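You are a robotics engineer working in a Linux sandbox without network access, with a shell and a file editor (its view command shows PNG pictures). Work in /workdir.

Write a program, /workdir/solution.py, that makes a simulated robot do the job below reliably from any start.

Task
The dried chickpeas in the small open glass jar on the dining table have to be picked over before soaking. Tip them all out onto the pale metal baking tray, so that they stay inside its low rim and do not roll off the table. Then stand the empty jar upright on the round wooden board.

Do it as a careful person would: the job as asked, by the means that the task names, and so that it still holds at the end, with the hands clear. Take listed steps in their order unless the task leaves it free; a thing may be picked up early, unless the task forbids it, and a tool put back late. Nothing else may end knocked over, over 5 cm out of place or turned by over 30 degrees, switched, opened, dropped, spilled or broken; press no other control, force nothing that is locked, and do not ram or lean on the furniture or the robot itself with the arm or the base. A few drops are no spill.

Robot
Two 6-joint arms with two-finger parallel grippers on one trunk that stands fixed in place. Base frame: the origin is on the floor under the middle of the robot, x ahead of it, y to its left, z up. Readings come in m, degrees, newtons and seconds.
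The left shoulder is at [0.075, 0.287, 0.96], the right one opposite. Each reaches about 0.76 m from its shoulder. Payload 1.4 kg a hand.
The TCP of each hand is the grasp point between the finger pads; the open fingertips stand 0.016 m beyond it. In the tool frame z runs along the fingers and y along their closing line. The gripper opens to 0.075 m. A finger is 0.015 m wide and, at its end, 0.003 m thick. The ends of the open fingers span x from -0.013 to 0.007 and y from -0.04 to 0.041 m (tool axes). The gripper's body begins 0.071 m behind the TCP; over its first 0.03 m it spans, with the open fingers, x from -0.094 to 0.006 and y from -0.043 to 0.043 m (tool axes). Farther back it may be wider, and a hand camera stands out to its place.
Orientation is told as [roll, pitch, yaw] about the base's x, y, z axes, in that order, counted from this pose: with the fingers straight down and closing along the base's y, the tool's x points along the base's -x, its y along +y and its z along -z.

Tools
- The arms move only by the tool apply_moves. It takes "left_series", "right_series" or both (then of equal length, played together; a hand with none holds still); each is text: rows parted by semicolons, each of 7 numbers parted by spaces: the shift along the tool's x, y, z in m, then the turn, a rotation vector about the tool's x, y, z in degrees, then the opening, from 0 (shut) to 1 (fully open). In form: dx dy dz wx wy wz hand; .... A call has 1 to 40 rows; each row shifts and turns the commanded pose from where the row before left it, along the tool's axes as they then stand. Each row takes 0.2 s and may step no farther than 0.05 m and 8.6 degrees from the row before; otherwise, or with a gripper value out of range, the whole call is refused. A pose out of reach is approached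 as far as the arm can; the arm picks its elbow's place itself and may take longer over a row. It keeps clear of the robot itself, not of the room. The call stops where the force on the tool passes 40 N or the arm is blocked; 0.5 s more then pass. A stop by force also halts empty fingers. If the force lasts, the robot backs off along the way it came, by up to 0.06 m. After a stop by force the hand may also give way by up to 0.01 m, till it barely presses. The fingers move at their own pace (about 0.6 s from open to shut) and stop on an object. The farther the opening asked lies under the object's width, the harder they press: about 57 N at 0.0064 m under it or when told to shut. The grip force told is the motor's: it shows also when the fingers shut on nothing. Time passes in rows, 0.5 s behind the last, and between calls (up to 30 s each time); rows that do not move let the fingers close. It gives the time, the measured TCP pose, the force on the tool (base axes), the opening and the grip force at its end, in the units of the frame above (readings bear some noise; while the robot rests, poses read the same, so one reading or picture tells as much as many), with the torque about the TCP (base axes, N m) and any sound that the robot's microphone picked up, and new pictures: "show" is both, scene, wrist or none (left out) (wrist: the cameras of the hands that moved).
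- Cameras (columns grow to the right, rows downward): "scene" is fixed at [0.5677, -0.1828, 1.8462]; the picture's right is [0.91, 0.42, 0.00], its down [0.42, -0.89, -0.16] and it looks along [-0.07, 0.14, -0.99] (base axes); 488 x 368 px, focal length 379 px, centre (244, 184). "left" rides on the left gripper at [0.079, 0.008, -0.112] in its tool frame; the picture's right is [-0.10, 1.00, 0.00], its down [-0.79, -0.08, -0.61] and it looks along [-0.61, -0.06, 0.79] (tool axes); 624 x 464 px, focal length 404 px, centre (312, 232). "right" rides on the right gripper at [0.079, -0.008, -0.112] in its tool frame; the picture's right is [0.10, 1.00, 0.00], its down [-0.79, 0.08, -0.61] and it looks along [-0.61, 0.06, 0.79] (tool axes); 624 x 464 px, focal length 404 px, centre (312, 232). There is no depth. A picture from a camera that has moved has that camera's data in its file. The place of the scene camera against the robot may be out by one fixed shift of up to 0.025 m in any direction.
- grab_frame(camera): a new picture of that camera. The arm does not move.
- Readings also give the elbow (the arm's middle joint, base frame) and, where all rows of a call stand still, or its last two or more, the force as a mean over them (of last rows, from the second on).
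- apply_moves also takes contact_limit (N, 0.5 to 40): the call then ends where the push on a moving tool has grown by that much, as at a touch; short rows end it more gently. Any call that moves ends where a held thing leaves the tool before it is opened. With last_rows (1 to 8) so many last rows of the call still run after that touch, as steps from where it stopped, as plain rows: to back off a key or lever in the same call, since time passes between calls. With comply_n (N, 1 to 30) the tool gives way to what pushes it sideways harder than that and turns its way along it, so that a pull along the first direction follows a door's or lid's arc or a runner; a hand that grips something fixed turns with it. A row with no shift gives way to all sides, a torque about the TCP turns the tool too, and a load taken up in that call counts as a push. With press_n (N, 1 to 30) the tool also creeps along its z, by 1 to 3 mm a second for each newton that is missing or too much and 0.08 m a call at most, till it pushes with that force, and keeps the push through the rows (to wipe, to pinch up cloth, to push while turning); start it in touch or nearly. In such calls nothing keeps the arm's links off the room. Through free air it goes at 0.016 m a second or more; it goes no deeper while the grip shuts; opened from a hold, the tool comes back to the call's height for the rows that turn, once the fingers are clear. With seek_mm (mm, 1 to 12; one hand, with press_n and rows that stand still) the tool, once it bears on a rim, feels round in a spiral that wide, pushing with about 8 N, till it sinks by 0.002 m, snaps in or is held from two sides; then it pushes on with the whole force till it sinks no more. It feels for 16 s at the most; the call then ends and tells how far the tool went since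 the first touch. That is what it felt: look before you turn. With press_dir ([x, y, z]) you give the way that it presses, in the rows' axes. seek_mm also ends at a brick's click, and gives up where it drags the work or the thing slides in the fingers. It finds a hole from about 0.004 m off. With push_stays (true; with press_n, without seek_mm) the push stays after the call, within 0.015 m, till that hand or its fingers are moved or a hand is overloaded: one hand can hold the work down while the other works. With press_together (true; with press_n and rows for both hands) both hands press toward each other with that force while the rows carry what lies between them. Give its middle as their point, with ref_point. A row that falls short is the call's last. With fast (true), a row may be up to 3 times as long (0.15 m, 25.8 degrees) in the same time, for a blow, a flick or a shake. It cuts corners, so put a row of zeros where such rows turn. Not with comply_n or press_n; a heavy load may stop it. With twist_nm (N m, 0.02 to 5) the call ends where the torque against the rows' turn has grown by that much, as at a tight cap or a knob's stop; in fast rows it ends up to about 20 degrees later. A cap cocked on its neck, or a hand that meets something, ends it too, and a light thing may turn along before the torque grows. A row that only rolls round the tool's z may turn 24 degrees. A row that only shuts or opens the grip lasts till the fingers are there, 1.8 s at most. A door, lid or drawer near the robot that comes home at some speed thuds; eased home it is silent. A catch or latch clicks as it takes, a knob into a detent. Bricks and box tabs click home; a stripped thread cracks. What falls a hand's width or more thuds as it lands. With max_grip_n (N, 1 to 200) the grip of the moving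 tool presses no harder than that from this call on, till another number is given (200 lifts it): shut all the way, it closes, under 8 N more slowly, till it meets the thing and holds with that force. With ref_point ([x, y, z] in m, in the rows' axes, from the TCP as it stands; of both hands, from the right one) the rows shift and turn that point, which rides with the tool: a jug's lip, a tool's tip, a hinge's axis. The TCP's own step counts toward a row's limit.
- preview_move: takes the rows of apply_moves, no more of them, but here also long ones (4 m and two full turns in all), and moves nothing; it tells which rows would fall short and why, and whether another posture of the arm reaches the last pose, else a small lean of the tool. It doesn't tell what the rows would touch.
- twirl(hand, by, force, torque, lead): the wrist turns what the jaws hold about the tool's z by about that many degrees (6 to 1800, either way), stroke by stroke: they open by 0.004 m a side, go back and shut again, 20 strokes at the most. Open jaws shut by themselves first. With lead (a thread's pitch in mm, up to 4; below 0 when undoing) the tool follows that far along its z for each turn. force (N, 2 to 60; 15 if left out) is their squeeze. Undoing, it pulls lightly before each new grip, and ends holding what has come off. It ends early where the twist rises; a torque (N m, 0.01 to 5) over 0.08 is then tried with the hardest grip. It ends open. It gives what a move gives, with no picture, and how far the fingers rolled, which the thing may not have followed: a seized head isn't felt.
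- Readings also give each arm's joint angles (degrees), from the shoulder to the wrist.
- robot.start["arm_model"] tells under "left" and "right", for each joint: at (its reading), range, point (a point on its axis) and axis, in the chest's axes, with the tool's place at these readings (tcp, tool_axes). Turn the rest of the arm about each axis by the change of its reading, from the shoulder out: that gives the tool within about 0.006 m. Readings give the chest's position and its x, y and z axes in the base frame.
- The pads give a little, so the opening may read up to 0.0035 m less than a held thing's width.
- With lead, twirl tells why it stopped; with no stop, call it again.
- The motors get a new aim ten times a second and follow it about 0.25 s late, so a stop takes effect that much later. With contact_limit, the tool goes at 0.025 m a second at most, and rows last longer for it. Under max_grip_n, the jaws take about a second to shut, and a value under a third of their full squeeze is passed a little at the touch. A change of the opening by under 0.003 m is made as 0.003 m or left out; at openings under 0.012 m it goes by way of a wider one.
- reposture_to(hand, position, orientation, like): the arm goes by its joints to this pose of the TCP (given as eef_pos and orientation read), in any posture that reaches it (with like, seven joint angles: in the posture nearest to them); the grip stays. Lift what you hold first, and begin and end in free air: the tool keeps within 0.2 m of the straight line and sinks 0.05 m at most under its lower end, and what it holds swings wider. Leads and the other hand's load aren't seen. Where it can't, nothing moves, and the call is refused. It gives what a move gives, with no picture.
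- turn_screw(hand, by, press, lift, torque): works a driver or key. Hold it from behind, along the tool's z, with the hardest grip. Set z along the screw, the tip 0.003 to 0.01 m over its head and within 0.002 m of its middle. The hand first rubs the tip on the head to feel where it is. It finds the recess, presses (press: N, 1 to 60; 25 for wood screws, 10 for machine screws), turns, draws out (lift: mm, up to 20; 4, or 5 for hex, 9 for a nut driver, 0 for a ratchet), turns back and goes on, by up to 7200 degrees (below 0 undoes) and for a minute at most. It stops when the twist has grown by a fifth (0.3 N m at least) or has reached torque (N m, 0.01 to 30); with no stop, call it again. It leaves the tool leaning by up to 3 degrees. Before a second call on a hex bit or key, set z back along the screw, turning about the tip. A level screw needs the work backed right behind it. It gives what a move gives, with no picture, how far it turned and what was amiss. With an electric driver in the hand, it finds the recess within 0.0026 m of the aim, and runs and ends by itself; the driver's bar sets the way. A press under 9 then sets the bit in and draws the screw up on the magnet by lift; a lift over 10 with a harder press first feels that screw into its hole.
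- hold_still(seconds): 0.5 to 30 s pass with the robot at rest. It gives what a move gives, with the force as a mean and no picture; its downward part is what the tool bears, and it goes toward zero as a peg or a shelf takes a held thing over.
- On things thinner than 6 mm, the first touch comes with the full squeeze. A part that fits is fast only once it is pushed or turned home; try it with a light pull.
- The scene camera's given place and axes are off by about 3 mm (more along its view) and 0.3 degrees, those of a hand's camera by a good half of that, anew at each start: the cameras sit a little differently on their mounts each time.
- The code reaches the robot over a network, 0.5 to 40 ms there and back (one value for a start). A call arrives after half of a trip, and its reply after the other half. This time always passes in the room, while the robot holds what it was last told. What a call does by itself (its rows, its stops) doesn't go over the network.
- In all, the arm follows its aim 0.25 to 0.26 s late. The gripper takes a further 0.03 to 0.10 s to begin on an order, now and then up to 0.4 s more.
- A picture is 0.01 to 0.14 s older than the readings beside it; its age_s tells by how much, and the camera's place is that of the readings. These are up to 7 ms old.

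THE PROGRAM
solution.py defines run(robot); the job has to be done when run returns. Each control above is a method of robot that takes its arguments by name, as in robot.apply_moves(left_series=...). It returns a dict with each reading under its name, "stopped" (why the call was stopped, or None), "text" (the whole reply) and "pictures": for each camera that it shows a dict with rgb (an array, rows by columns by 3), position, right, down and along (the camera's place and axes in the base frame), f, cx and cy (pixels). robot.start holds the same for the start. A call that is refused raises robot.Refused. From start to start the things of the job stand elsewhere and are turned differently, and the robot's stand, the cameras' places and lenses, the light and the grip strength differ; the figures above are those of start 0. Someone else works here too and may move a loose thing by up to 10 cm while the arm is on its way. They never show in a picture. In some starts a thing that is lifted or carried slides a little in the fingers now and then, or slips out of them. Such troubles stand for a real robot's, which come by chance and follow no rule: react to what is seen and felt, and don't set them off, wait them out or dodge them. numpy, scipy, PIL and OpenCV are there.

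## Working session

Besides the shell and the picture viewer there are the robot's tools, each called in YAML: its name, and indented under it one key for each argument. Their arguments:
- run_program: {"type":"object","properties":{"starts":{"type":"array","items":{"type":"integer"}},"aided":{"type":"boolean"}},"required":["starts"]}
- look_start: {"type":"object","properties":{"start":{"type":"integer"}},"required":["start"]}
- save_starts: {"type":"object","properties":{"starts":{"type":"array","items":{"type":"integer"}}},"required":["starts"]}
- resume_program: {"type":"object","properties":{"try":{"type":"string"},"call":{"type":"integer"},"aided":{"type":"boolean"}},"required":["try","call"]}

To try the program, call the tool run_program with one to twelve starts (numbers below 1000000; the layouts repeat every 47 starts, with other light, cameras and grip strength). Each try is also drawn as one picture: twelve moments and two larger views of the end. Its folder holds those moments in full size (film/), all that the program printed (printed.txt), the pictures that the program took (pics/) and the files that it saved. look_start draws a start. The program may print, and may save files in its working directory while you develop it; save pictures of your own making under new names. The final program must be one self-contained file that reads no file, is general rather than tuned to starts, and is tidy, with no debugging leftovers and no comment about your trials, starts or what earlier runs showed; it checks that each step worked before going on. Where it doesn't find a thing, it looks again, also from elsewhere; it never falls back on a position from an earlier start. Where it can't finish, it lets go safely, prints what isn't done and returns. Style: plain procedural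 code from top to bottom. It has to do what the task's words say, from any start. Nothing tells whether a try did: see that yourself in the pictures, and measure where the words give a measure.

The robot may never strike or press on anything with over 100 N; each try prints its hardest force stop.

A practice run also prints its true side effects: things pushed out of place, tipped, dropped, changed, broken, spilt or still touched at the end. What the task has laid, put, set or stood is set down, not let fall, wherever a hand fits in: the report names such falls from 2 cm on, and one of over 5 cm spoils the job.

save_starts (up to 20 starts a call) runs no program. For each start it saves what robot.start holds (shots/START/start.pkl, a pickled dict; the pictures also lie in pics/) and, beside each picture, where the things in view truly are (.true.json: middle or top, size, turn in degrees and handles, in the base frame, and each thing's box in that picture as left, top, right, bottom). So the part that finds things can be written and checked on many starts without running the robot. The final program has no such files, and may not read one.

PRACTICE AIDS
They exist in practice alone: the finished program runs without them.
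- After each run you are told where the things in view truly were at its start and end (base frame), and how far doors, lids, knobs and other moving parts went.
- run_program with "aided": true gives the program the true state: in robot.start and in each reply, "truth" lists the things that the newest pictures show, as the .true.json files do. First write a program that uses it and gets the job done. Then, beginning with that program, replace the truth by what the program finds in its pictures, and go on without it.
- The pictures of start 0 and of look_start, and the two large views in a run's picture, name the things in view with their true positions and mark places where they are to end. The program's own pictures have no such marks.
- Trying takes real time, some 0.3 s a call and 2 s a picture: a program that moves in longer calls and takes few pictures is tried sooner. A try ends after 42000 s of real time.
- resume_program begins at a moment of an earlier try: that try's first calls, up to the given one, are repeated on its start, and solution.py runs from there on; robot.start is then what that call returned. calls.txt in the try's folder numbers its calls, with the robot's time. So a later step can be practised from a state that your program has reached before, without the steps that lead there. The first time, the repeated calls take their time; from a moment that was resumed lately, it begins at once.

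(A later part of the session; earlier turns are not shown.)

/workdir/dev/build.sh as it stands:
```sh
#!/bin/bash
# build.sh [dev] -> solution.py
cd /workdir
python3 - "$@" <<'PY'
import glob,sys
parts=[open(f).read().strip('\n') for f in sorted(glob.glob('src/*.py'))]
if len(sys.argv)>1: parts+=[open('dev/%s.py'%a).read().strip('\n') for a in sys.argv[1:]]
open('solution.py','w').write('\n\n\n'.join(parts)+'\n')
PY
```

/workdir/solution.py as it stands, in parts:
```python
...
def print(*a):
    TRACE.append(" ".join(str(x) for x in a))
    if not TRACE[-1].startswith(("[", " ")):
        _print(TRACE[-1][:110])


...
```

run_program:
  starts: [603,598,572]
  aided: true

```text
start 603: the program ran to its end; ended at 133 s after 99 calls; force stops 0; side effects: none; picture: runs/047_start603/film.png
truly, at the start (base frame, m): jelly jar middle [0.344, 0.003, 0.8], turned -21.0 degrees; baking tray middle [0.707, -0.113, 0.764], turned 45.0 degrees; round serving board middle [0.474, 0.233, 0.763], turned 45.0 degrees; far table leaf middle [0.378, 0.435, 0.72], slid to 0.0 (shut 0.0, open 0.3)
truly, at the end (base frame, m): jelly jar middle [0.479, 0.22, 0.816], turned 16.0 degrees; baking tray middle [0.709, -0.115, 0.764], turned 45.0 degrees; round serving board middle [0.474, 0.233, 0.763], turned 45.0 degrees; wicker flower vase middle [0.471, 0.618, 0.919], turned 45.0 degrees
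truly, parts that move: far table leaf slides from 0 (shut) to 300 (open) mm: 0 at the start, 0 to 0 on the way, 0 at the end
Taking the job up again: the jar is not where it was expected
Done: the chickpeas lie on the tray and the empty jar stands on the board.

start 598: the program ran to its end; ended at 120 s after 90 calls; force stops 0; side effects: none; picture: runs/047_start598/film.png
truly, at the start (base frame, m): jelly jar middle [0.379, -0.024, 0.8], turned 0.0 degrees; baking tray middle [0.707, -0.113, 0.764], turned 45.0 degrees; round serving board middle [0.474, 0.233, 0.763], turned 45.0 degrees
truly, at the end (base frame, m): jelly jar middle [0.488, 0.231, 0.816], turned 29.0 degrees; baking tray middle [0.707, -0.113, 0.764], turned 45.0 degrees; round serving board middle [0.474, 0.233, 0.763], turned 45.0 degrees; wicker flower vase middle [0.471, 0.618, 0.919], turned 45.0 degrees
truly, parts that move: far table leaf slides from 0 (shut) to 300 (open) mm: 0 at the start, 0 to 0 on the way, 0 at the end
Done: the chickpeas lie on the tray and the empty jar stands on the board.

start 572: the program ran to its end; ended at 863 s after 358 calls; force stops 0; side effects: empty jar tipped; empty jar was dropped, not set down; picture: runs/047_start572/film.png
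truly, at the start (base frame, m): jelly jar middle [0.391, -0.101, 0.8], turned -156.0 degrees; baking tray middle [0.672, -0.149, 0.764], turned 45.0 degrees; round serving board middle [0.438, 0.198, 0.763], turned 45.0 degrees
truly, at the end (base frame, m): jelly jar middle [0.14, -0.679, 0.04], turned -106.0 degrees; baking tray middle [0.672, -0.149, 0.764], turned 45.0 degrees; round serving board middle [0.438, 0.198, 0.763], turned 45.0 degrees; wicker flower vase middle [0.436, 0.583, 0.919], turned 45.0 degrees
s not where it was expected
Taking the job up again: the jar is not where it was expected
Taking the job up again: the jar is not where it was expected
Taking the job up again: the jar is not where it was expected
Taking the job up again: the jar is not where it was expected
Taking the job up again: the jar is not where it was expected
Taking the job up again: the jar is not where it was expected
Taking the job up again: the jar is not where it was expected
Taking the job up again: the jar is not where it was expected
Taking the job up again: the jar is not where it was expected
Taking the job up again: the jar is not where it was expected
Taking the job up again: the jar is not where it was expected
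Taking the job up again: the jar is not where it was expected
Taking the job up again: the jar is not where it was expected
Taking the job up again: the jar is not where it was expected
Taking the job up again: the jar is not where it was expected
Taking the job up again: the jar is not where it was expected
Taking the job up again: the jar is not where it was expected
Taking the job up again: the jar is not where it was expected
Taking the job up again: the jar is not where it was expected
Taking the job up again: the jar is not where it was expected
Taking the job up again: the jar is not where it was expected
Taking the job up again: the jar is not where it was expected
Taking the job up again: the jar is not where it was expected
Taking the job up again: the jar is not where it was expected
Taking the job up again: the jar is not where it was expected
Taking the job up again: the jar is not where it was expected
Taking the job up again: the jar is not where it was expected
Taking the job up again: the jar is not where it was expected
Taking the job up again: the jar is not where it was expected
Taking the job up again: the jar is not where it was expected
Taking the job up again: the jar is not where it was expected
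Taking the job up again: the jar is not where it was expected
Taking the job up again: the jar is not where it was expected
Taking the job up again: the jar is not where it was expected
Taking the job up again: the jar is not where it was expected
Taking the job up again: the jar is not where it was expected
Taking the job up again: the jar is not where it was expected
Taking the job up again: the jar is not where it was expected
Taking the job up again: the jar is not where it was expected
Not done: the jar is not known to stand on the board.
```

```bash
cd /workdir; awk '/PEAS/{p=1} p' runs/047_start572/trace.txt | grep -v "board \[\|tray \[\|pea guesses\|sight" | cut -c1-200 | head -110
```

```text
    PEAS False
[39]  t 65.3 right x33 at [ 0.6236 -0.1445  0.8968] w 0.0530 gf 48 F [-3.3, -3.7, 0.9]
[40] grab_frame right TRUE jar [0.632, -0.151, 0.846] tilt 15
   ring [ 0.6211 -0.141   0.8938] axis [-0.11  0.16  0.98] sup 0.76
   HELD mouth [-4.7 -0.2 -2.4] depth -2.1 pitch 141 tilt 12 true-read [ 3. -5. -4.]
    carry 10.0 ('left', 80.0, array([0.4346, 0.2073, 0.771 ]))
[41]  t 68.2 right x10 at [ 0.4045 -0.0499  0.8771] w 0.0530 gf 48 F [2.6, 6.4, -2.6]
 == SET [ 0.4   -0.054  0.755]
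[42] grab_frame right TRUE jar [0.403, -0.049, 0.819] tilt 2
   ring [ 0.4012 -0.0459  0.8681] axis [0.   0.02 1.  ] sup 0.79
   HELD mouth [-10.2  -0.3   1.5] depth -8.9 pitch 141 tilt 2 true-read [ 0. -4. -4.]
[43]  t 69.1 right x1 at [ 0.404  -0.051   0.8834] w 0.0530 gf 47 F [1.7, 4.9, -3.5]
[44]  t 70.2 right x3 at [ 0.4022 -0.0568  0.8807] w 0.0530 gf 48 F [-2.5, -4.9, 1.4]
[45]  t 71.3 right x2 at [ 0.4018 -0.0572  0.8746] w 0.0530 gf 48 F [0.0, 0.5, -0.1]
[46]  t 72.2 right x2 at [ 0.4021 -0.0564  0.8692] w 0.0530 gf 48 F [-0.3, 0.3, -0.1]
[47]  t 73.2 right x2 at [ 0.4018 -0.0563  0.8625] w 0.0530 gf 48 F [0.6, -1.5, -0.5]
[48]  t 74.1 right x2 at [ 0.4023 -0.0554  0.8603] w 0.0530 gf 48 F [-0.6, 0.0, 1.2]
[49]  t 75.0 right x2 at [ 0.4027 -0.0555  0.8601] w 0.0530 gf 47 F [-1.3, -0.8, 3.7]
[50]  t 75.8 right x1 at [ 0.4025 -0.0554  0.8606] w 0.0530 gf 48 F [-0.8, -1.8, 0.7]
[51]  t 77.3 right x5 at [ 0.4032 -0.0567  0.8615] w 0.0750 gf 0 F [-1.4, -4.5, 1.7]
[52]  t 79.1 right x6 at [ 0.4018 -0.06    0.9415] w 0.0750 gf 0 F [0.4, 0.8, -1.7]
[53] grab_frame right TRUE jar [0.407, -0.058, 0.8] tilt 0
   ring [ 0.4084 -0.0557  0.8494] axis [-0.01  0.    1.  ] sup 1.00
[54]  t 87.9 right x40 at [ 0.1607 -0.4747  1.1121] w 0.0750 gf 0 F [2.1, -0.2, 3.3]
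[55] grab_frame scene TRUE jar [0.407, -0.058, 0.8] tilt 0
    carry 8.5 ('left', 70.0, array([0.4345, 0.2072, 0.771 ]))
    carry 10.0 ('left', 80.0, array([0.4345, 0.2072, 0.771 ]))
    carry 10.0 ('right', 80.0, array([ 0.4  , -0.054,  0.755]))
 == PICK left 70.0 [ 0.4075 -0.0554]
[56]  t 93.1 left x17 at [ 0.3861 -0.0347  0.9314] w 0.0750 gf 0 F [-4.9, 5.6, -1.5]
[57] grab_frame left TRUE jar [0.407, -0.058, 0.8] tilt 0
   ring [ 0.407  -0.0677  0.8494] axis [-0.08  0.06  1.  ] sup 0.71
[58]  t 95.4 left x6 at [ 0.3979 -0.0563  0.8821] w 0.0750 gf 0 F [-1.0, 1.7, 1.6]
[59] grab_frame left TRUE jar [0.326, -0.012, 0.8] tilt 0
   ring None
Taking the job up again: the jar is not where it was expected
[60]  t 96.6 left x2 at [ 0.3958 -0.0547  0.9011] w 0.0750 gf 0 F [-2.1, 2.6, -1.5]
[61]  t 100.0 left x14 at [0.2583 0.3344 1.1078] w 0.0750 gf 0 F [0.3, -1.5, -3.2]
[62] grab_frame scene TRUE jar [0.326, -0.012, 0.8] tilt 0
    changed guesses [(array([0.3201, 0.004 ]), array([0., 0., 1.])), (array([ 0.3951, -0.083 ]), array([ 0.7934, -0.6088,  0.    ]))]
    guess [0.3201 0.004 ] [0. 0. 1.]
    carry 10.0 ('left', 80.0, array([0.4346, 0.2073, 0.771 ]))
    carry 10.0 ('left', 80.0, array([0.4346, 0.2073, 0.771 ]))
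    carry 10.0 ('right', 80.0, array([ 0.4  , -0.038,  0.755]))
 == PICK left 80.0 [0.3201 0.004 ]
[63]  t 106.8 left x15 at [0.3097 0.0182 0.9371] w 0.0750 gf 0 F [-2.4, 3.7, -0.5]
[64] grab_frame left TRUE jar [0.326, -0.012, 0.8] tilt 0
   ring [ 0.3236 -0.022   0.8472] axis [0.01 0.03 1.  ] sup 1.00
[65]  t 109.3 left x7 at [ 0.3221 -0.0138  0.8803] w 0.0750 gf 0 F [-2.6, 4.8, -0.2]
[66] grab_frame left TRUE jar [0.326, -0.012, 0.8] tilt 0
   ring [ 0.3231 -0.0213  0.8469] axis [0.02 0.03 1.  ] sup 1.00
[67]  t 110.3 left x1 at [ 0.323  -0.0185  0.8798] w 0.0750 gf 0 F [0.8, 0.0, 1.0]
[68] grab_frame left TRUE jar [0.326, -0.012, 0.8] tilt 0
   ring [ 0.3234 -0.0212  0.847 ] axis [0.02 0.03 1.  ] sup 1.00
[69]  t 112.0 left x4 at [ 0.3247 -0.0221  0.8507] w 0.0750 gf 0 F [0.3, 0.6, 1.0]
[70] grab_frame left TRUE jar [0.326, -0.012, 0.8] tilt 0
   ring [ 0.323  -0.0207  0.8468] axis [0.02 0.03 1.  ] sup 0.99
[71]  t 113.0 left x1 at [ 0.3239 -0.0208  0.8478] w 0.0750 gf 0 F [-3.6, 2.5, 1.5]
[72] grab_frame left TRUE jar [0.326, -0.012, 0.8] tilt 0
   ring [ 0.3235 -0.0206  0.846 ] axis [0.02 0.04 1.  ] sup 0.96
[73]  t 114.7 left x4 at [ 0.3221 -0.0199  0.8453] w 0.0580 gf 0 F [-2.8, 2.9, 0.2]
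[74]  t 115.5 left x1 at [ 0.3228 -0.0198  0.8443] w 0.0580 gf 1 F [-2.1, 3.1, 2.3]
[75]  t 116.6 left x2 at [ 0.3224 -0.0203  0.8446] w 0.0565 gf 51 F [-0.5, 1.0, 3.3]
[76]  t 117.4 left x1 at [ 0.3224 -0.0203  0.8447] w 0.0565 gf 51 F [-0.2, 1.7, 4.0]
[77]  t 118.7 left x4 at [ 0.3197 -0.0172  0.865 ] w 0.0535 gf 53 F [3.5, -4.2, -4.8]
[78]  t 119.5 left x1 at [ 0.3219 -0.0211  0.8842] w 0.0535 gf 52 F [3.4, -2.4, -3.6]
[79] grab_frame left TRUE jar [0.324, -0.014, 0.835] tilt 1
   ring [ 0.3219 -0.0219  0.8824] axis [0.01 0.04 1.  ] sup 0.81
   HELD mouth [-0.3 -0.5  1.9] depth -1.8 pitch 81 tilt 2 true-read [ 2. 10. -2.]
[80]  t 120.8 left x14 at [0.3654 0.0271 0.8955] w 0.0000 gf 7 F [1.3, -1.5, -1.8] STOPPED stopped in row 4 (left hand): the held thing left the tool; the commanded pose is now the measured one
Taking the job up again: the left arm was stopped: stopped in row 4 (left hand): the held thing left the tool; the commanded pose is now the measured one
[81]  t 121.9 left x1 at [0.365  0.0273 0.8951] w 0.0750 gf 0 F [-0.3, 0.5, 0.6]
[82]  t 122.9 left x2 at [0.3632 0.0282 0.9074] w 0.0750 gf 0 F [-4.1, 2.6, -3.2]
[83]  t 125.8 left x12 at [0.2572 0.3356 1.107 ] w 0.0750 gf 0 F [-1.2, -2.1, -5.3]
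[84] grab_frame scene TRUE jar [0.14, -0.679, 0.04] tilt 91
    changed guesses []
    guess [0.3654 0.0271] [0. 0. 1.]
    carry 10.0 ('left', 80.0, array([0.4344, 0.2072, 0.771 ]))
    carry 10.0 ('left', 80.0, array([0.4344, 0.2072, 0.771 ]))
    carry 10.0 ('right', 80.0, array([ 0.352, -0.022,  0.755]))
 == PICK left 80.0 [0.3654 0.0271]
[85]  t 132.9 left x15 at [0.353  0.0386 0.9362] w 0.0750 gf 0 F [-5.9, 7.5, -2.2]
[86] grab_frame left TRUE jar [0.14, -0.679, 0.04] tilt 91
   ring None
[87] grab_frame left TRUE jar [0.14, -0.679, 0.04] tilt 91
   ring None
   ring None
   ring None
   ring None
   ring None
   ring None
Taking the job up again: the jar is not where it was expected
[88]  t 137.4 left x12 at [0.2577 0.3339 1.1073] w 0.0750 gf 0 F [0.7, -2.5, -3.8]
[89] grab_frame scene TRUE jar [0.14, -0.679, 0.04] tilt 91
    changed guesses []
    guess [0.4654 0.0271] [0. 0. 1.]
    carry 8.5 ('left', 70.0, array([0.4345, 0.2072, 0.771 ]))
    carry 10.0 ('left', 80.0, array([0.4345, 0.2072, 0.771 ]))
    carry 8.5 ('right', 70.0, array([ 0.352, -0.022,  0.755]))
 == PICK left 70.0 [0.4654 0.0271]
[90]  t 144.6 left x16 at [0.441  0.0454 0.9307] w 0.0750 gf 0 F [-7.0, 5.6, -2.5]
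[91] grab_frame left TRUE jar [0.14, -0.679, 0.04] tilt 91
   ring None
[92] grab_frame left TRUE jar [0.14, -0.679, 0.04] tilt 91
   ring None
   ring None
   ring None
   ring None
   ring None
   ring None
```

View /workdir/runs/047_start572/film.png

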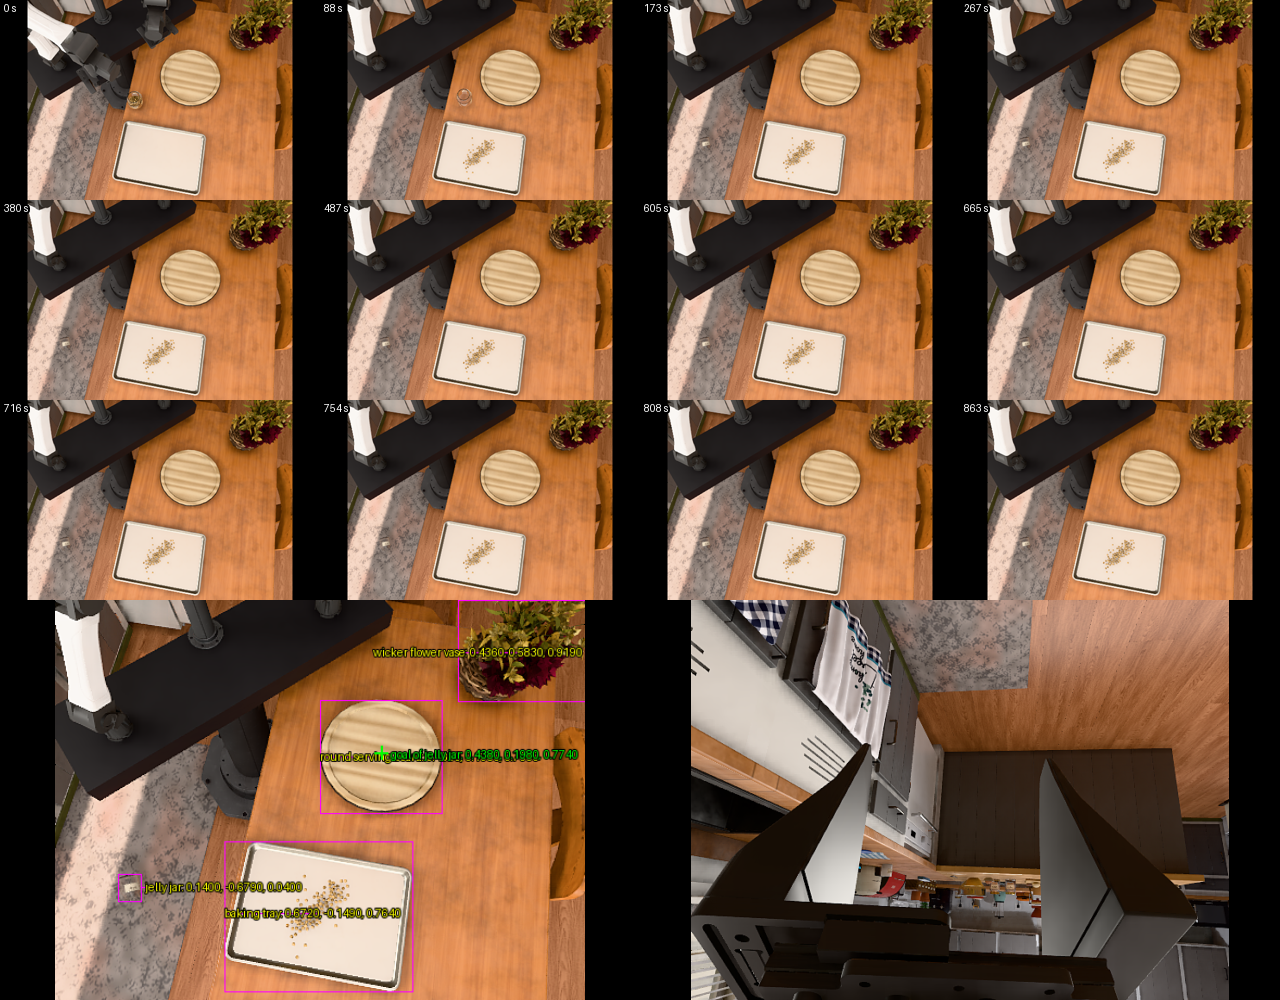

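```bash
cd /workdir && dev/build.sh && wc -l solution.py && python3 -c "import solution; print('ok')" && awk 'length>120' solution.py | wc -l && grep -n "open(\|pickle\|truth\|trace" solution.py | head; cat solution.py | sed -n 1,420p
```

```text
1303 solution.py
ok
0
"""Tip the chickpeas from the jar onto the baking tray, then stand the jar on the round board.

The scene camera finds tray, board and jar; the hand cameras measure the dark ring of the jar's
mouth. The jar is held by its neck. A grip is told by the tool's yaw and by its pitch below the
horizon: 90 degrees is straight down, and beyond that the hand camera comes to lie on top.
After every step the job is taken up from what can be seen, so a jar that has been moved, has
slipped, leans on a rim or has fallen over is found again, and stood up if need be.
"""
from contextlib import suppress

import cv2
import numpy as np
from scipy.ndimage import map_coordinates
from scipy.optimize import least_squares
from scipy.spatial import ConvexHull
from scipy.spatial.distance import cdist
from scipy.spatial.transform import Rotation

HANDS = ("right", "left")
UP = np.array([0.0, 0.0, 1.0])

# The things of the job, in m.
TABLE = 0.755
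TRAY_HALF = np.array([0.195, 0.135])
TRAY_RIM, TRAY_FLOOR = 0.018, 0.003
BOARD_RADIUS, BOARD_HEIGHT = 0.149, 0.016
JAR_HEIGHT, JAR_RADIUS, NECK_RADIUS, RING_RADIUS = 0.09, 0.036, 0.028, 0.0267
# The jar's radius at places along its axis, from its middle toward its mouth.
JAR_PROFILE = ((-0.045, JAR_RADIUS), (0.017, JAR_RADIUS), (0.029, NECK_RADIUS), (0.045, NECK_RADIUS))

# The plate that carries the arms: its front edge and its top; and the radius of an arm's base on it.
PLATE_FRONT, PLATE_TOP, BASE_RADIUS = 0.165, 0.89, 0.06

# Points that enclose the fingers, the gripper's body, the camera and the wrist, in tool axes.
HAND_POINTS = np.array(
    [(x, y, 0.016) for x in (-0.010, 0.007) for y in (-0.036, 0.036)]
    + [(x, y, -0.058) for x in (-0.05, 0.006) for y in (-0.065, 0.065)]
    + [(-0.094, y, z) for y in (-0.05, 0.05) for z in (-0.06, -0.10)]
    + [(x, y, z) for x in (0.067, 0.094) for y in (-0.018, 0.018) for z in (-0.127, -0.10)]
    + [(-0.044 + 0.038 * np.cos(a), 0.038 * np.sin(a), z)
       for a in np.arange(8) * np.pi / 4 for z in (-0.13, -0.2)])

PARK_YAW = {"right": -60.0, "left": 10.0}
# For looking around with the hand cameras: the yaws, and the pitches with the TCP's height at each.
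LOOK_YAWS = {"right": (-40.0, -10.0, 15.0, 40.0), "left": (0.0, -30.0)}
LOOK_PITCHES = {60.0: 1.11, 74.0: 1.07}
POUR_PITCH = 152.0
POUR_MERIT, CARRY_MERIT = 4.0, 3.5
# The pitches for carrying, and how well the camera sees the jar and the fingers hold it at each.
CARRY_PITCHES = {80.0: 1.0, 90.0: 0.95, 70.0: 0.85, 105.0: 0.8, 60.0: 0.55, 50.0: 0.3, 40.0: 0.15}
# The same for a jar that has fallen over, told as the pitch that the hand would have with the jar upright.
# Pitches below zero take the jar by its body and serve only to lay it down within better reach.
RIGHTING_PITCHES = {150.0: 1.0, 20.0: 0.9, 140.0: 0.8, 165.0: 0.8, 10.0: 0.8, 0.0: 0.6, 130.0: 0.5, 180.0: 0.5}
TURNING_PITCHES = {-20.0: 0.2, -35.0: 0.2, -48.0: 0.15}
# Between these pitches the hand keeps off the table when it stands the jar down.
STANDING_PITCHES = (24.0, 158.0)
# Where the middle of a fallen jar lies for the first look at it, in tool axes.
FIRST_LOOK = np.array([-0.045, 0.0, 0.13])
HOVER, NEAR = 0.09, 0.032
CARRY_HEIGHT = 0.038
TILTS = np.arange(2.5, 155, 7.5)
SPREAD = 0.05
ROUNDS = 60


class Trouble(Exception):
    """A step did not work out; the job is taken up again from what can be seen."""


# ---------------------------------------------------------------- the arms' geometry

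def turn(vector):
    return Rotation.from_rotvec(vector).as_matrix()


def unit(v):
    return v / np.linalg.norm(v, axis=-1, keepdims=True)


def turn_onto(axis, other):
    """The shortest turn that takes one direction to the other."""
    return turn(np.cross(axis, other) / np.sinc(np.arccos(min(axis @ other, 1)) / np.pi))


def heading(degrees):
    a = np.radians(degrees)
    return np.stack([np.cos(a), np.sin(a), 0 * a], -1)


def across(axis):
    a = unit(np.cross(axis, [1, 0, 0] if abs(axis[0]) < 0.8 else [0, 1, 0]))
    return np.array([a, np.cross(axis, a)])


def circle(centre, axis, radius):
    return centre + radius * heading(np.arange(0, 360, 5.0))[:, :2] @ across(axis)


def at_height(xy, z):
    xy = np.asarray(xy, float)
    return np.concatenate([xy, np.full(xy.shape[:-1] + (1,), z)], -1)


def aim(yaw, pitch):
    """Tool axes that point along yaw and by pitch below the horizon, the jaws closing level."""
    yaw, pitch = np.broadcast_arrays(yaw, pitch)
    angles = np.stack([yaw, pitch + 90], -1).reshape(-1, 2)
    return Rotation.from_euler("ZY", angles, degrees=True).as_matrix().reshape(yaw.shape + (3, 3))


def arm_geometry(start, hand):
    """Link lengths and joint signs, read off the arm model with the forearm set level."""
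    model, real = start["arm_model"][hand], [0, 1, 3, 4, 5, 6]
    points = np.vstack([np.array(model["point"])[real], model["tcp"]]) + start["chest position"]
    axes, tool = np.array(model["axis"])[real], np.array(model["tool_axes"]).T
    for i, angle in enumerate(np.radians([0, 0, 90, 0, 90, 0] - np.array(model["at"])[real])):
        r = turn(unit(axes[i]) * angle)
        points[i + 1:] = (points[i + 1:] - points[i]) @ r.T + points[i]
        axes[i + 1:] = axes[i + 1:] @ r.T
        tool = r @ tool
    wrist = np.array([points[4, 0], points[5, 1], points[5, 2]])
    fore = points[3] - points[2]
    return {"base": points[0, :2], "shoulder": (points[1, 0] - points[0, 0], points[1, 2]),
            "upper": points[2, 2] - points[1, 2], "fore": np.hypot(fore[0], fore[2]),
            "bend": np.arctan2(fore[2], fore[0]), "link": wrist[0] - points[3, 0],
            "wrist": tool.T @ (wrist - points[6]), "range": np.array(model["range"])[real],
            "sign": np.sign([axes[0, 2], axes[4, 2], axes[5, 0]])}


def tool_pose(arm, joints):
    """TCP and tool axes at these joint angles."""
    q, sign = np.radians(joints), arm["sign"]
    yaw, pitch, fore = sign[0] * q[0], q[1] + q[2] + q[3] - np.pi / 2, q[1] + q[2] - arm["bend"]
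    out = arm["upper"] * np.sin(q[1]) + arm["fore"] * np.sin(fore) + arm["link"] * np.cos(pitch)
    rise = arm["upper"] * np.cos(q[1]) + arm["fore"] * np.cos(fore) - arm["link"] * np.sin(pitch)
    axes = (turn([0, 0, yaw]) @ turn([0, pitch, 0]) @ turn([0, 0, sign[1] * (q[4] - np.pi / 2)])
            @ turn([sign[2] * q[5], 0, 0]) @ aim(0, 0))
    wrist = np.append(arm["base"] + (arm["shoulder"][0] + out) * np.array([np.cos(yaw), np.sin(yaw)]),
                      arm["shoulder"][1] + rise)
    return wrist - axes @ arm["wrist"], axes


def solve_joints(arm, tcp, axes):
    """Joint angles for one pose or many, and the degrees that each pose has to spare."""
    wrist = tcp + axes @ arm["wrist"]
    flat = wrist[..., :2] - arm["base"]
    yaw = np.arctan2(flat[..., 1], flat[..., 0])
    out, side = heading(np.degrees(yaw)), heading(np.degrees(yaw) + 90)
    fingers = axes[..., 2]
    swing = np.arcsin(np.clip((fingers * side).sum(-1), -1, 1))
    pitch = np.arctan2(-fingers[..., 2], (fingers * out).sum(-1))
    top = out * np.sin(pitch)[..., None] + UP * np.cos(pitch)[..., None]
    roll = np.arctan2((axes[..., 1] * top).sum(-1), -(axes[..., 0] * top).sum(-1))
    a = np.linalg.norm(flat, axis=-1) - arm["link"] * np.cos(pitch) - arm["shoulder"][0]
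    b = wrist[..., 2] + arm["link"] * np.sin(pitch) - arm["shoulder"][1]
    stretch = (a * a + b * b - arm["upper"] ** 2 - arm["fore"] ** 2) / (2 * arm["upper"] * arm["fore"])
    fold = np.arccos(np.clip(stretch, -1, 1))
    q2 = np.arctan2(a, b) - np.arctan2(arm["fore"] * np.sin(fold), arm["upper"] + arm["fore"] * np.cos(fold))
    q3, sign = fold + arm["bend"], arm["sign"]
    joints = np.degrees(np.stack([sign[0] * yaw, q2, q3, pitch - q2 - q3 + np.pi / 2,
                                  np.pi / 2 + sign[1] * swing, sign[2] * roll], -1))
    spare = np.minimum(joints - arm["range"][:, 0], arm["range"][:, 1] - joints).min(-1)
    return joints, np.minimum(spare, np.degrees(fold) - 15 - 100 * np.maximum(stretch - 1, 0))


def within_reach(arm, tcp, axes):
    """This place, drawn toward the arm's base by the little that it may take to reach it."""
    places = tcp + np.arange(0, 0.05, 0.004)[:, None] * unit(at_height(arm["base"], tcp[2]) - tcp)
    return places[np.argmax(solve_joints(arm, places, axes)[1] > 0)]


def hand_points(tcp, axes):
    return tcp[..., None, :] + HAND_POINTS @ np.swapaxes(axes, -1, -2)


def body_gap(arm, points):
    """How far these points keep from the robot's plate and from the arm's base."""
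    plate = np.maximum(points[..., 0] - PLATE_FRONT, points[..., 2] - PLATE_TOP)
    return np.minimum(plate, np.linalg.norm(points[..., :2] - arm["base"], axis=-1) - BASE_RADIUS).min(-1)


# ---------------------------------------------------------------- seeing the table from above

CELL = 0.004
LEAST_OUTLINE = {"tray": 0.33, "board": 0.6}
PLAN = np.stack(np.meshgrid(np.arange(0, 1.15, CELL), np.arange(-0.95, 0.75, CELL), indexing="ij"), -1)


def project(picture, points):
    d = points - picture["position"]
    scale = picture["f"] / np.maximum(d @ picture["along"], 1e-3)
    return np.stack([picture["cx"] - 0.5 + scale * (d @ picture["right"]),
                     picture["cy"] - 0.5 + scale * (d @ picture["down"])], -1)


def in_view(picture, pixels):
    return ((pixels > 1) & (pixels < np.array(picture["rgb"].shape[1::-1]) - 2)).all(-1)


def resample(image, pixels):
    pixels = pixels.astype(np.float32)
    return cv2.remap(image, pixels[..., 0], pixels[..., 1], cv2.INTER_LINEAR,
                     borderMode=cv2.BORDER_REPLICATE)


def tints(rgb):
    """Logarithms of green against red, of blue against green, and of the brightness."""
    v = np.log(rgb.astype(np.float32) + 8)
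    return v[..., 1] - v[..., 0], v[..., 2] - v[..., 1], v.mean(-1)


def plan_view(picture, height, blur):
    """The tints over the plan's cells at this height; green and blue count from the table's wood."""
    pixels = project(picture, at_height(PLAN, height))
    green, blue, light = tints(cv2.GaussianBlur(resample(picture["rgb"], pixels), (0, 0), blur))
    seen = in_view(picture, pixels)
    lit = seen & (light > np.log(50))
    wood = lit & (green <= np.percentile(green[lit], 50))
    return green, blue, light, seen, np.median(green[wood]), np.median(blue[wood])


def ramp(value, low, high):
    return np.clip((value - low) / (high - low), 0, 1)


def ring_mean(image, inner, outer, cell):
    n = int(outer / cell) + 1
    radius = np.hypot(*np.mgrid[-n:n + 1, -n:n + 1]) * cell
    kernel = ((radius >= inner) & (radius <= outer)).astype(np.float32)
    return cv2.filter2D(image.astype(np.float32), -1, kernel / kernel.sum())


def edge_field(image, faint):
    """The edges' directions as doubled angles, which makes both signs alike; full length well above faint."""
    dy, dx = np.gradient(np.atleast_3d(image), axis=(0, 1))
    field = np.stack([(dx * dx - dy * dy).sum(-1), (2 * dx * dy).sum(-1)], -1)
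    return field / (np.linalg.norm(field, axis=-1, keepdims=True) + faint ** 2)


def flat_turn(angle):
    return np.array([[np.cos(angle), -np.sin(angle)], [np.sin(angle), np.cos(angle)]])


def outline(kind):
    """Points along the edge of the tray or the board, and the outward direction at each."""
    if kind == "board":
        outward = heading(np.arange(0, 360, 6.0))[:, :2]
        return outward * BOARD_RADIUS, outward
    sides = [(np.array(n, float), t) for n in ((0, 1), (0, -1), (1, 0), (-1, 0))
             for t in np.linspace(-0.82, 0.82, 26 if n[1] else 18)]
    return (np.array([(n + n[::-1] * t) * TRAY_HALF for n, t in sides]), np.array([n for n, _ in sides]))


def find_flat_thing(picture, world, kind):
    """The tray or the board: an outline of its size that is pale inside and has table outside.

    The tray may stand at the table's very edge, so for it the straight lines of its rim count more than the table."""
    is_tray = kind == "tray"
    edge, outward = outline(kind)
    green, blue, light, seen, wood, wood_blue = plan_view(picture, TABLE + TRAY_RIM, 1.0)
    pale = ramp(green - wood, 0.10, 0.22) * (light > np.log(60)) * seen
    if is_tray:
        pale *= ramp(blue - wood_blue, 0.08, 0.25) * ("board" not in world or board_gap(world, PLAN) > 0)
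    lines = cv2.GaussianBlur(edge_field(np.dstack([green, blue, light]), 0.03), (0, 0), 1.0)
    pad = 70
    pale, table, square, slant = (np.pad(image * seen, pad).astype(np.float32) for image in
                                  (pale, ramp(green - wood, 0.24, 0.14), lines[..., 0], lines[..., 1]))

    def shifted(image, offset):
        i, j = np.rint(offset / CELL).astype(int) + pad
        return image[i:i + PLAN.shape[0]:2, j:j + PLAN.shape[1]:2]

    def is_rim(p, n):
        if not is_tray:
            return shifted(pale, p - 0.014 * n) * shifted(table, p + 0.012 * n)
        line = (n[1] ** 2 - n[0] ** 2) * shifted(square, p - 0.003 * n) + 2 * n.prod() * shifted(slant, p - 0.003 * n)
        return shifted(pale, p - 0.026 * n) * line * (1 + shifted(table, p + 0.012 * n)) / 2

    best, pose = LEAST_OUTLINE[kind], None
    for yaw in np.radians(np.arange(0, 180 if is_tray else 1, 4)):
        score = sum(map(is_rim, edge @ flat_turn(yaw).T, outward @ flat_turn(yaw).T)) / len(edge)
        cell = np.unravel_index(score.argmax(), score.shape)
        if score[cell] > best:
            best, pose = score[cell], np.append(PLAN[::2, ::2][cell], yaw)
    if pose is None:
        return None

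    steps = np.arange(-0.018, 0.0185, 0.001)
    for _ in range(3):
        points, normals = edge @ flat_turn(pose[2]).T + pose[:2], outward @ flat_turn(pose[2]).T
        cells = np.moveaxis((points[:, None] + normals[:, None] * steps[:, None] - PLAN[0, 0]) / CELL, -1, 0)
        profile = map_coordinates(np.maximum(green - wood, 0), cells, order=1)
        fall = profile[:, :-8] - profile[:, 8:]
        good = (fall.max(1) > 0.06) & (profile[:, -1] < 0.25) & map_coordinates(seen, cells, order=0).all(1)
        if good.sum() < 12:
            return None
        found = points + normals * steps[4:-4][fall.argmax(1), None]
        pose = least_squares(
            lambda v: np.append((((found - v[:2]) @ flat_turn(v[2] * is_tray) - edge) * outward).sum(1)[good],
                                0.01 * (v - pose)),
            pose, loss="soft_l1", f_scale=0.002).x
    return {"at": pose[:2], "yaw": pose[2], "score": best}


def tray_gap(world, xy):
    """Distance from the tray's edge; below zero inside it."""
    d = np.abs((xy - world["tray"]["at"]) @ flat_turn(world["tray"]["yaw"])) - TRAY_HALF
    return np.linalg.norm(np.maximum(d, 0), axis=-1) + np.minimum(d.max(-1), 0)


def board_gap(world, xy):
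    return np.linalg.norm(xy - world["board"]["at"], axis=-1) - BOARD_RADIUS


def floor_height(world, xy):
    if board_gap(world, xy) < 0:
        return TABLE + BOARD_HEIGHT
    return TABLE + (TRAY_FLOOR if tray_gap(world, xy) < 0 else 0)


def peaks(score, places, least):
    """The places of the three highest separate peaks above the least score."""
    found = []
    while score.max() > least and len(found) < 3:
        found.append(places[np.unravel_index(score.argmax(), score.shape)])
        score = score * (np.linalg.norm(places - found[-1], axis=-1) > 0.07)
    return found


def pea_guesses(picture, world):
    """Small, grainy, pea-coloured discs that stand by themselves, the likeliest first."""
    green, blue, light, seen, wood, _ = plan_view(picture, TABLE + 0.02, 0.7)
    grain = np.abs(light - cv2.GaussianBlur(light, (0, 0), 1.5))
    peas = ramp(green - wood, 0.08, 0.18) * ramp(green - blue, 0.12, 0.24) * (light > np.log(35)) * seen
    gap = np.minimum(tray_gap(world, PLAN), board_gap(world, PLAN))
    clutter = ring_mean(peas * ramp(grain, 0, 0.04) * (gap > 0.012), 0.05, 0.12, CELL)
    table = ring_mean(ramp(green - wood, 0.2, 0.1) * seen, 0.045, 0.065, CELL)
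    score = (ring_mean(peas, 0, 0.028, CELL) * ramp(ring_mean(grain, 0, 0.026, CELL), 0, 0.06)
             * ramp(clutter, 0.11, 0.01) * ramp(table, -0.2, 0.5) * ramp(tray_gap(world, PLAN), 0.55, 0.4))
    score[gap < 0] *= 0.4
    score[(np.abs(gap) < 0.02) | (PLAN[..., 0] < PLATE_FRONT)] = 0
    return peaks(score, PLAN, max(0.08, 0.5 * score.max()))


def peas_on_tray(picture, world):
    """Whether yellowish specks cover a part of the tray's pale floor."""
    _, blue, light, seen, _, _ = plan_view(picture, TABLE + TRAY_FLOOR, 0.7)
    floor = (tray_gap(world, PLAN) < -0.03) & seen & (light > np.log(50))
    return (blue[floor] < np.median(blue[floor]) - 0.08).sum() * CELL ** 2 > 0.002


def log_colours(picture):
    return np.log(cv2.GaussianBlur(picture["rgb"].astype(np.float32), (0, 0), 0.9) + 10)


def jar_silhouette(picture, centre, axis):
    hoops = np.array([circle(centre + along * axis, axis, radius) for along, radius in JAR_PROFILE])
    hoops = np.rint(16 * (project(picture, hoops) - project(picture, centre) + 30)).astype(np.int32)
    mask = np.zeros((61, 61), np.uint8)
    for pair in zip(hoops, hoops[1:]):
        cv2.fillConvexPoly(mask, cv2.convexHull(np.vstack(pair)), 255, cv2.LINE_AA, 4)
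    return mask / np.float32(255)


def changed_guesses(picture, earlier, near):
    """Places and axes at which the jar's outline encloses a patch that differs from all earlier pictures."""
    now = log_colours(picture)
    change = ramp(np.abs(now - [log_colours(p) for p in earlier]).max(-1).min(0), 0.04, 0.14)
    edges = edge_field(now, 0.02) * cv2.dilate(change, np.ones((3, 3)))[..., None]
    steps = np.arange(-0.4, 0.4, 0.003)
    grid = near + np.stack(np.meshgrid(steps, steps), -1)
    pixels = project(picture, at_height(grid, TABLE + 0.04))
    nearness = ramp(np.linalg.norm(grid - near, axis=-1), 1.0, 0.12) * in_view(picture, pixels)
    matches = []
    for axis in [UP, *heading(np.arange(0, 360, 7.5))]:
        mask = jar_silhouette(picture, at_height(near, TABLE + 0.04), axis)
        rim, step = edge_field(cv2.GaussianBlur(mask, (0, 0), 0.6), 0.25), mask - cv2.GaussianBlur(mask, (0, 0), 2.5)
        fit = (0.25 * cv2.filter2D(change, -1, step) / step[step > 0].sum()
               + 0.75 * sum(cv2.filter2D(edges[..., i], -1, rim[..., i]) for i in (0, 1))
               / np.linalg.norm(rim, axis=-1).sum())
        score = resample(fit * cv2.filter2D(change, -1, mask / mask.sum()), pixels) * nearness
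        matches.append((score.max(), grid.reshape(-1, 2)[score.argmax()], axis))
    best = [matches[0], max(matches[1:], key=lambda match: match[0])]
    return [(xy, axis) for score, xy, axis in sorted(best, key=lambda match: -match[0]) if score > 0.15]


# ---------------------------------------------------------------- seeing the jar from the hand

def dark_lines(picture, distance):
    """How much darker or greyer than the wood and the peas around it each line of the mouth ring's width is."""
    warmth = np.maximum(picture["rgb"] @ np.float32([1.6, 0, -0.6]), 0)
    light = np.log(cv2.GaussianBlur(warmth, (0, 0), 0.8) + 10)
    size = 2 * round(picture["f"] * 0.0022 / distance) + 3
    return cv2.morphologyEx(light, cv2.MORPH_BLACKHAT, cv2.getStructuringElement(cv2.MORPH_ELLIPSE, (size, size)))


def fit_ring(picture, dark, centre, axis):
    """Draw the mouth's circle onto the dark line next to it, letting its axis lean as little as it must."""
    lean = across(axis)
    flat = heading(np.arange(0, 360, 5.0))[:, :2] @ lean

    def pixels(v):
        normal = unit(axis + v[3:] @ lean)
        return project(picture, v[:3] + RING_RADIUS * unit(flat - np.outer(flat @ normal, normal)))

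    v = np.append(centre, [0, 0])
    scale = picture["f"] / np.linalg.norm(centre - picture["position"])
    for span in (0.004, 0.003, 0.0015, 0.0015):
        points = pixels(v)
        normals = unit(np.roll(points, -1, 0) - np.roll(points, 1, 0))[:, ::-1] * [1, -1]
        steps = np.linspace(-1, 1, 21) * max(span * scale, 2.5)
        profile = resample(dark, points[:, None] + normals[:, None] * steps[:, None])
        weight = np.maximum(profile - 0.7 * profile.max(1, keepdims=True), 0) + 1e-9
        weight *= np.abs(steps - steps[profile.argmax(1), None]) < 0.0018 * scale
        found = points + normals * (weight @ steps / weight.sum(1))[:, None]
        good = (profile.max(1) > 0.2) & in_view(picture, points)
        if good.sum() < 20:
            return None
        fit = least_squares(
            lambda w: np.append(((pixels(w) - found) * normals).sum(1)[good], w[3:] / 0.07),
```

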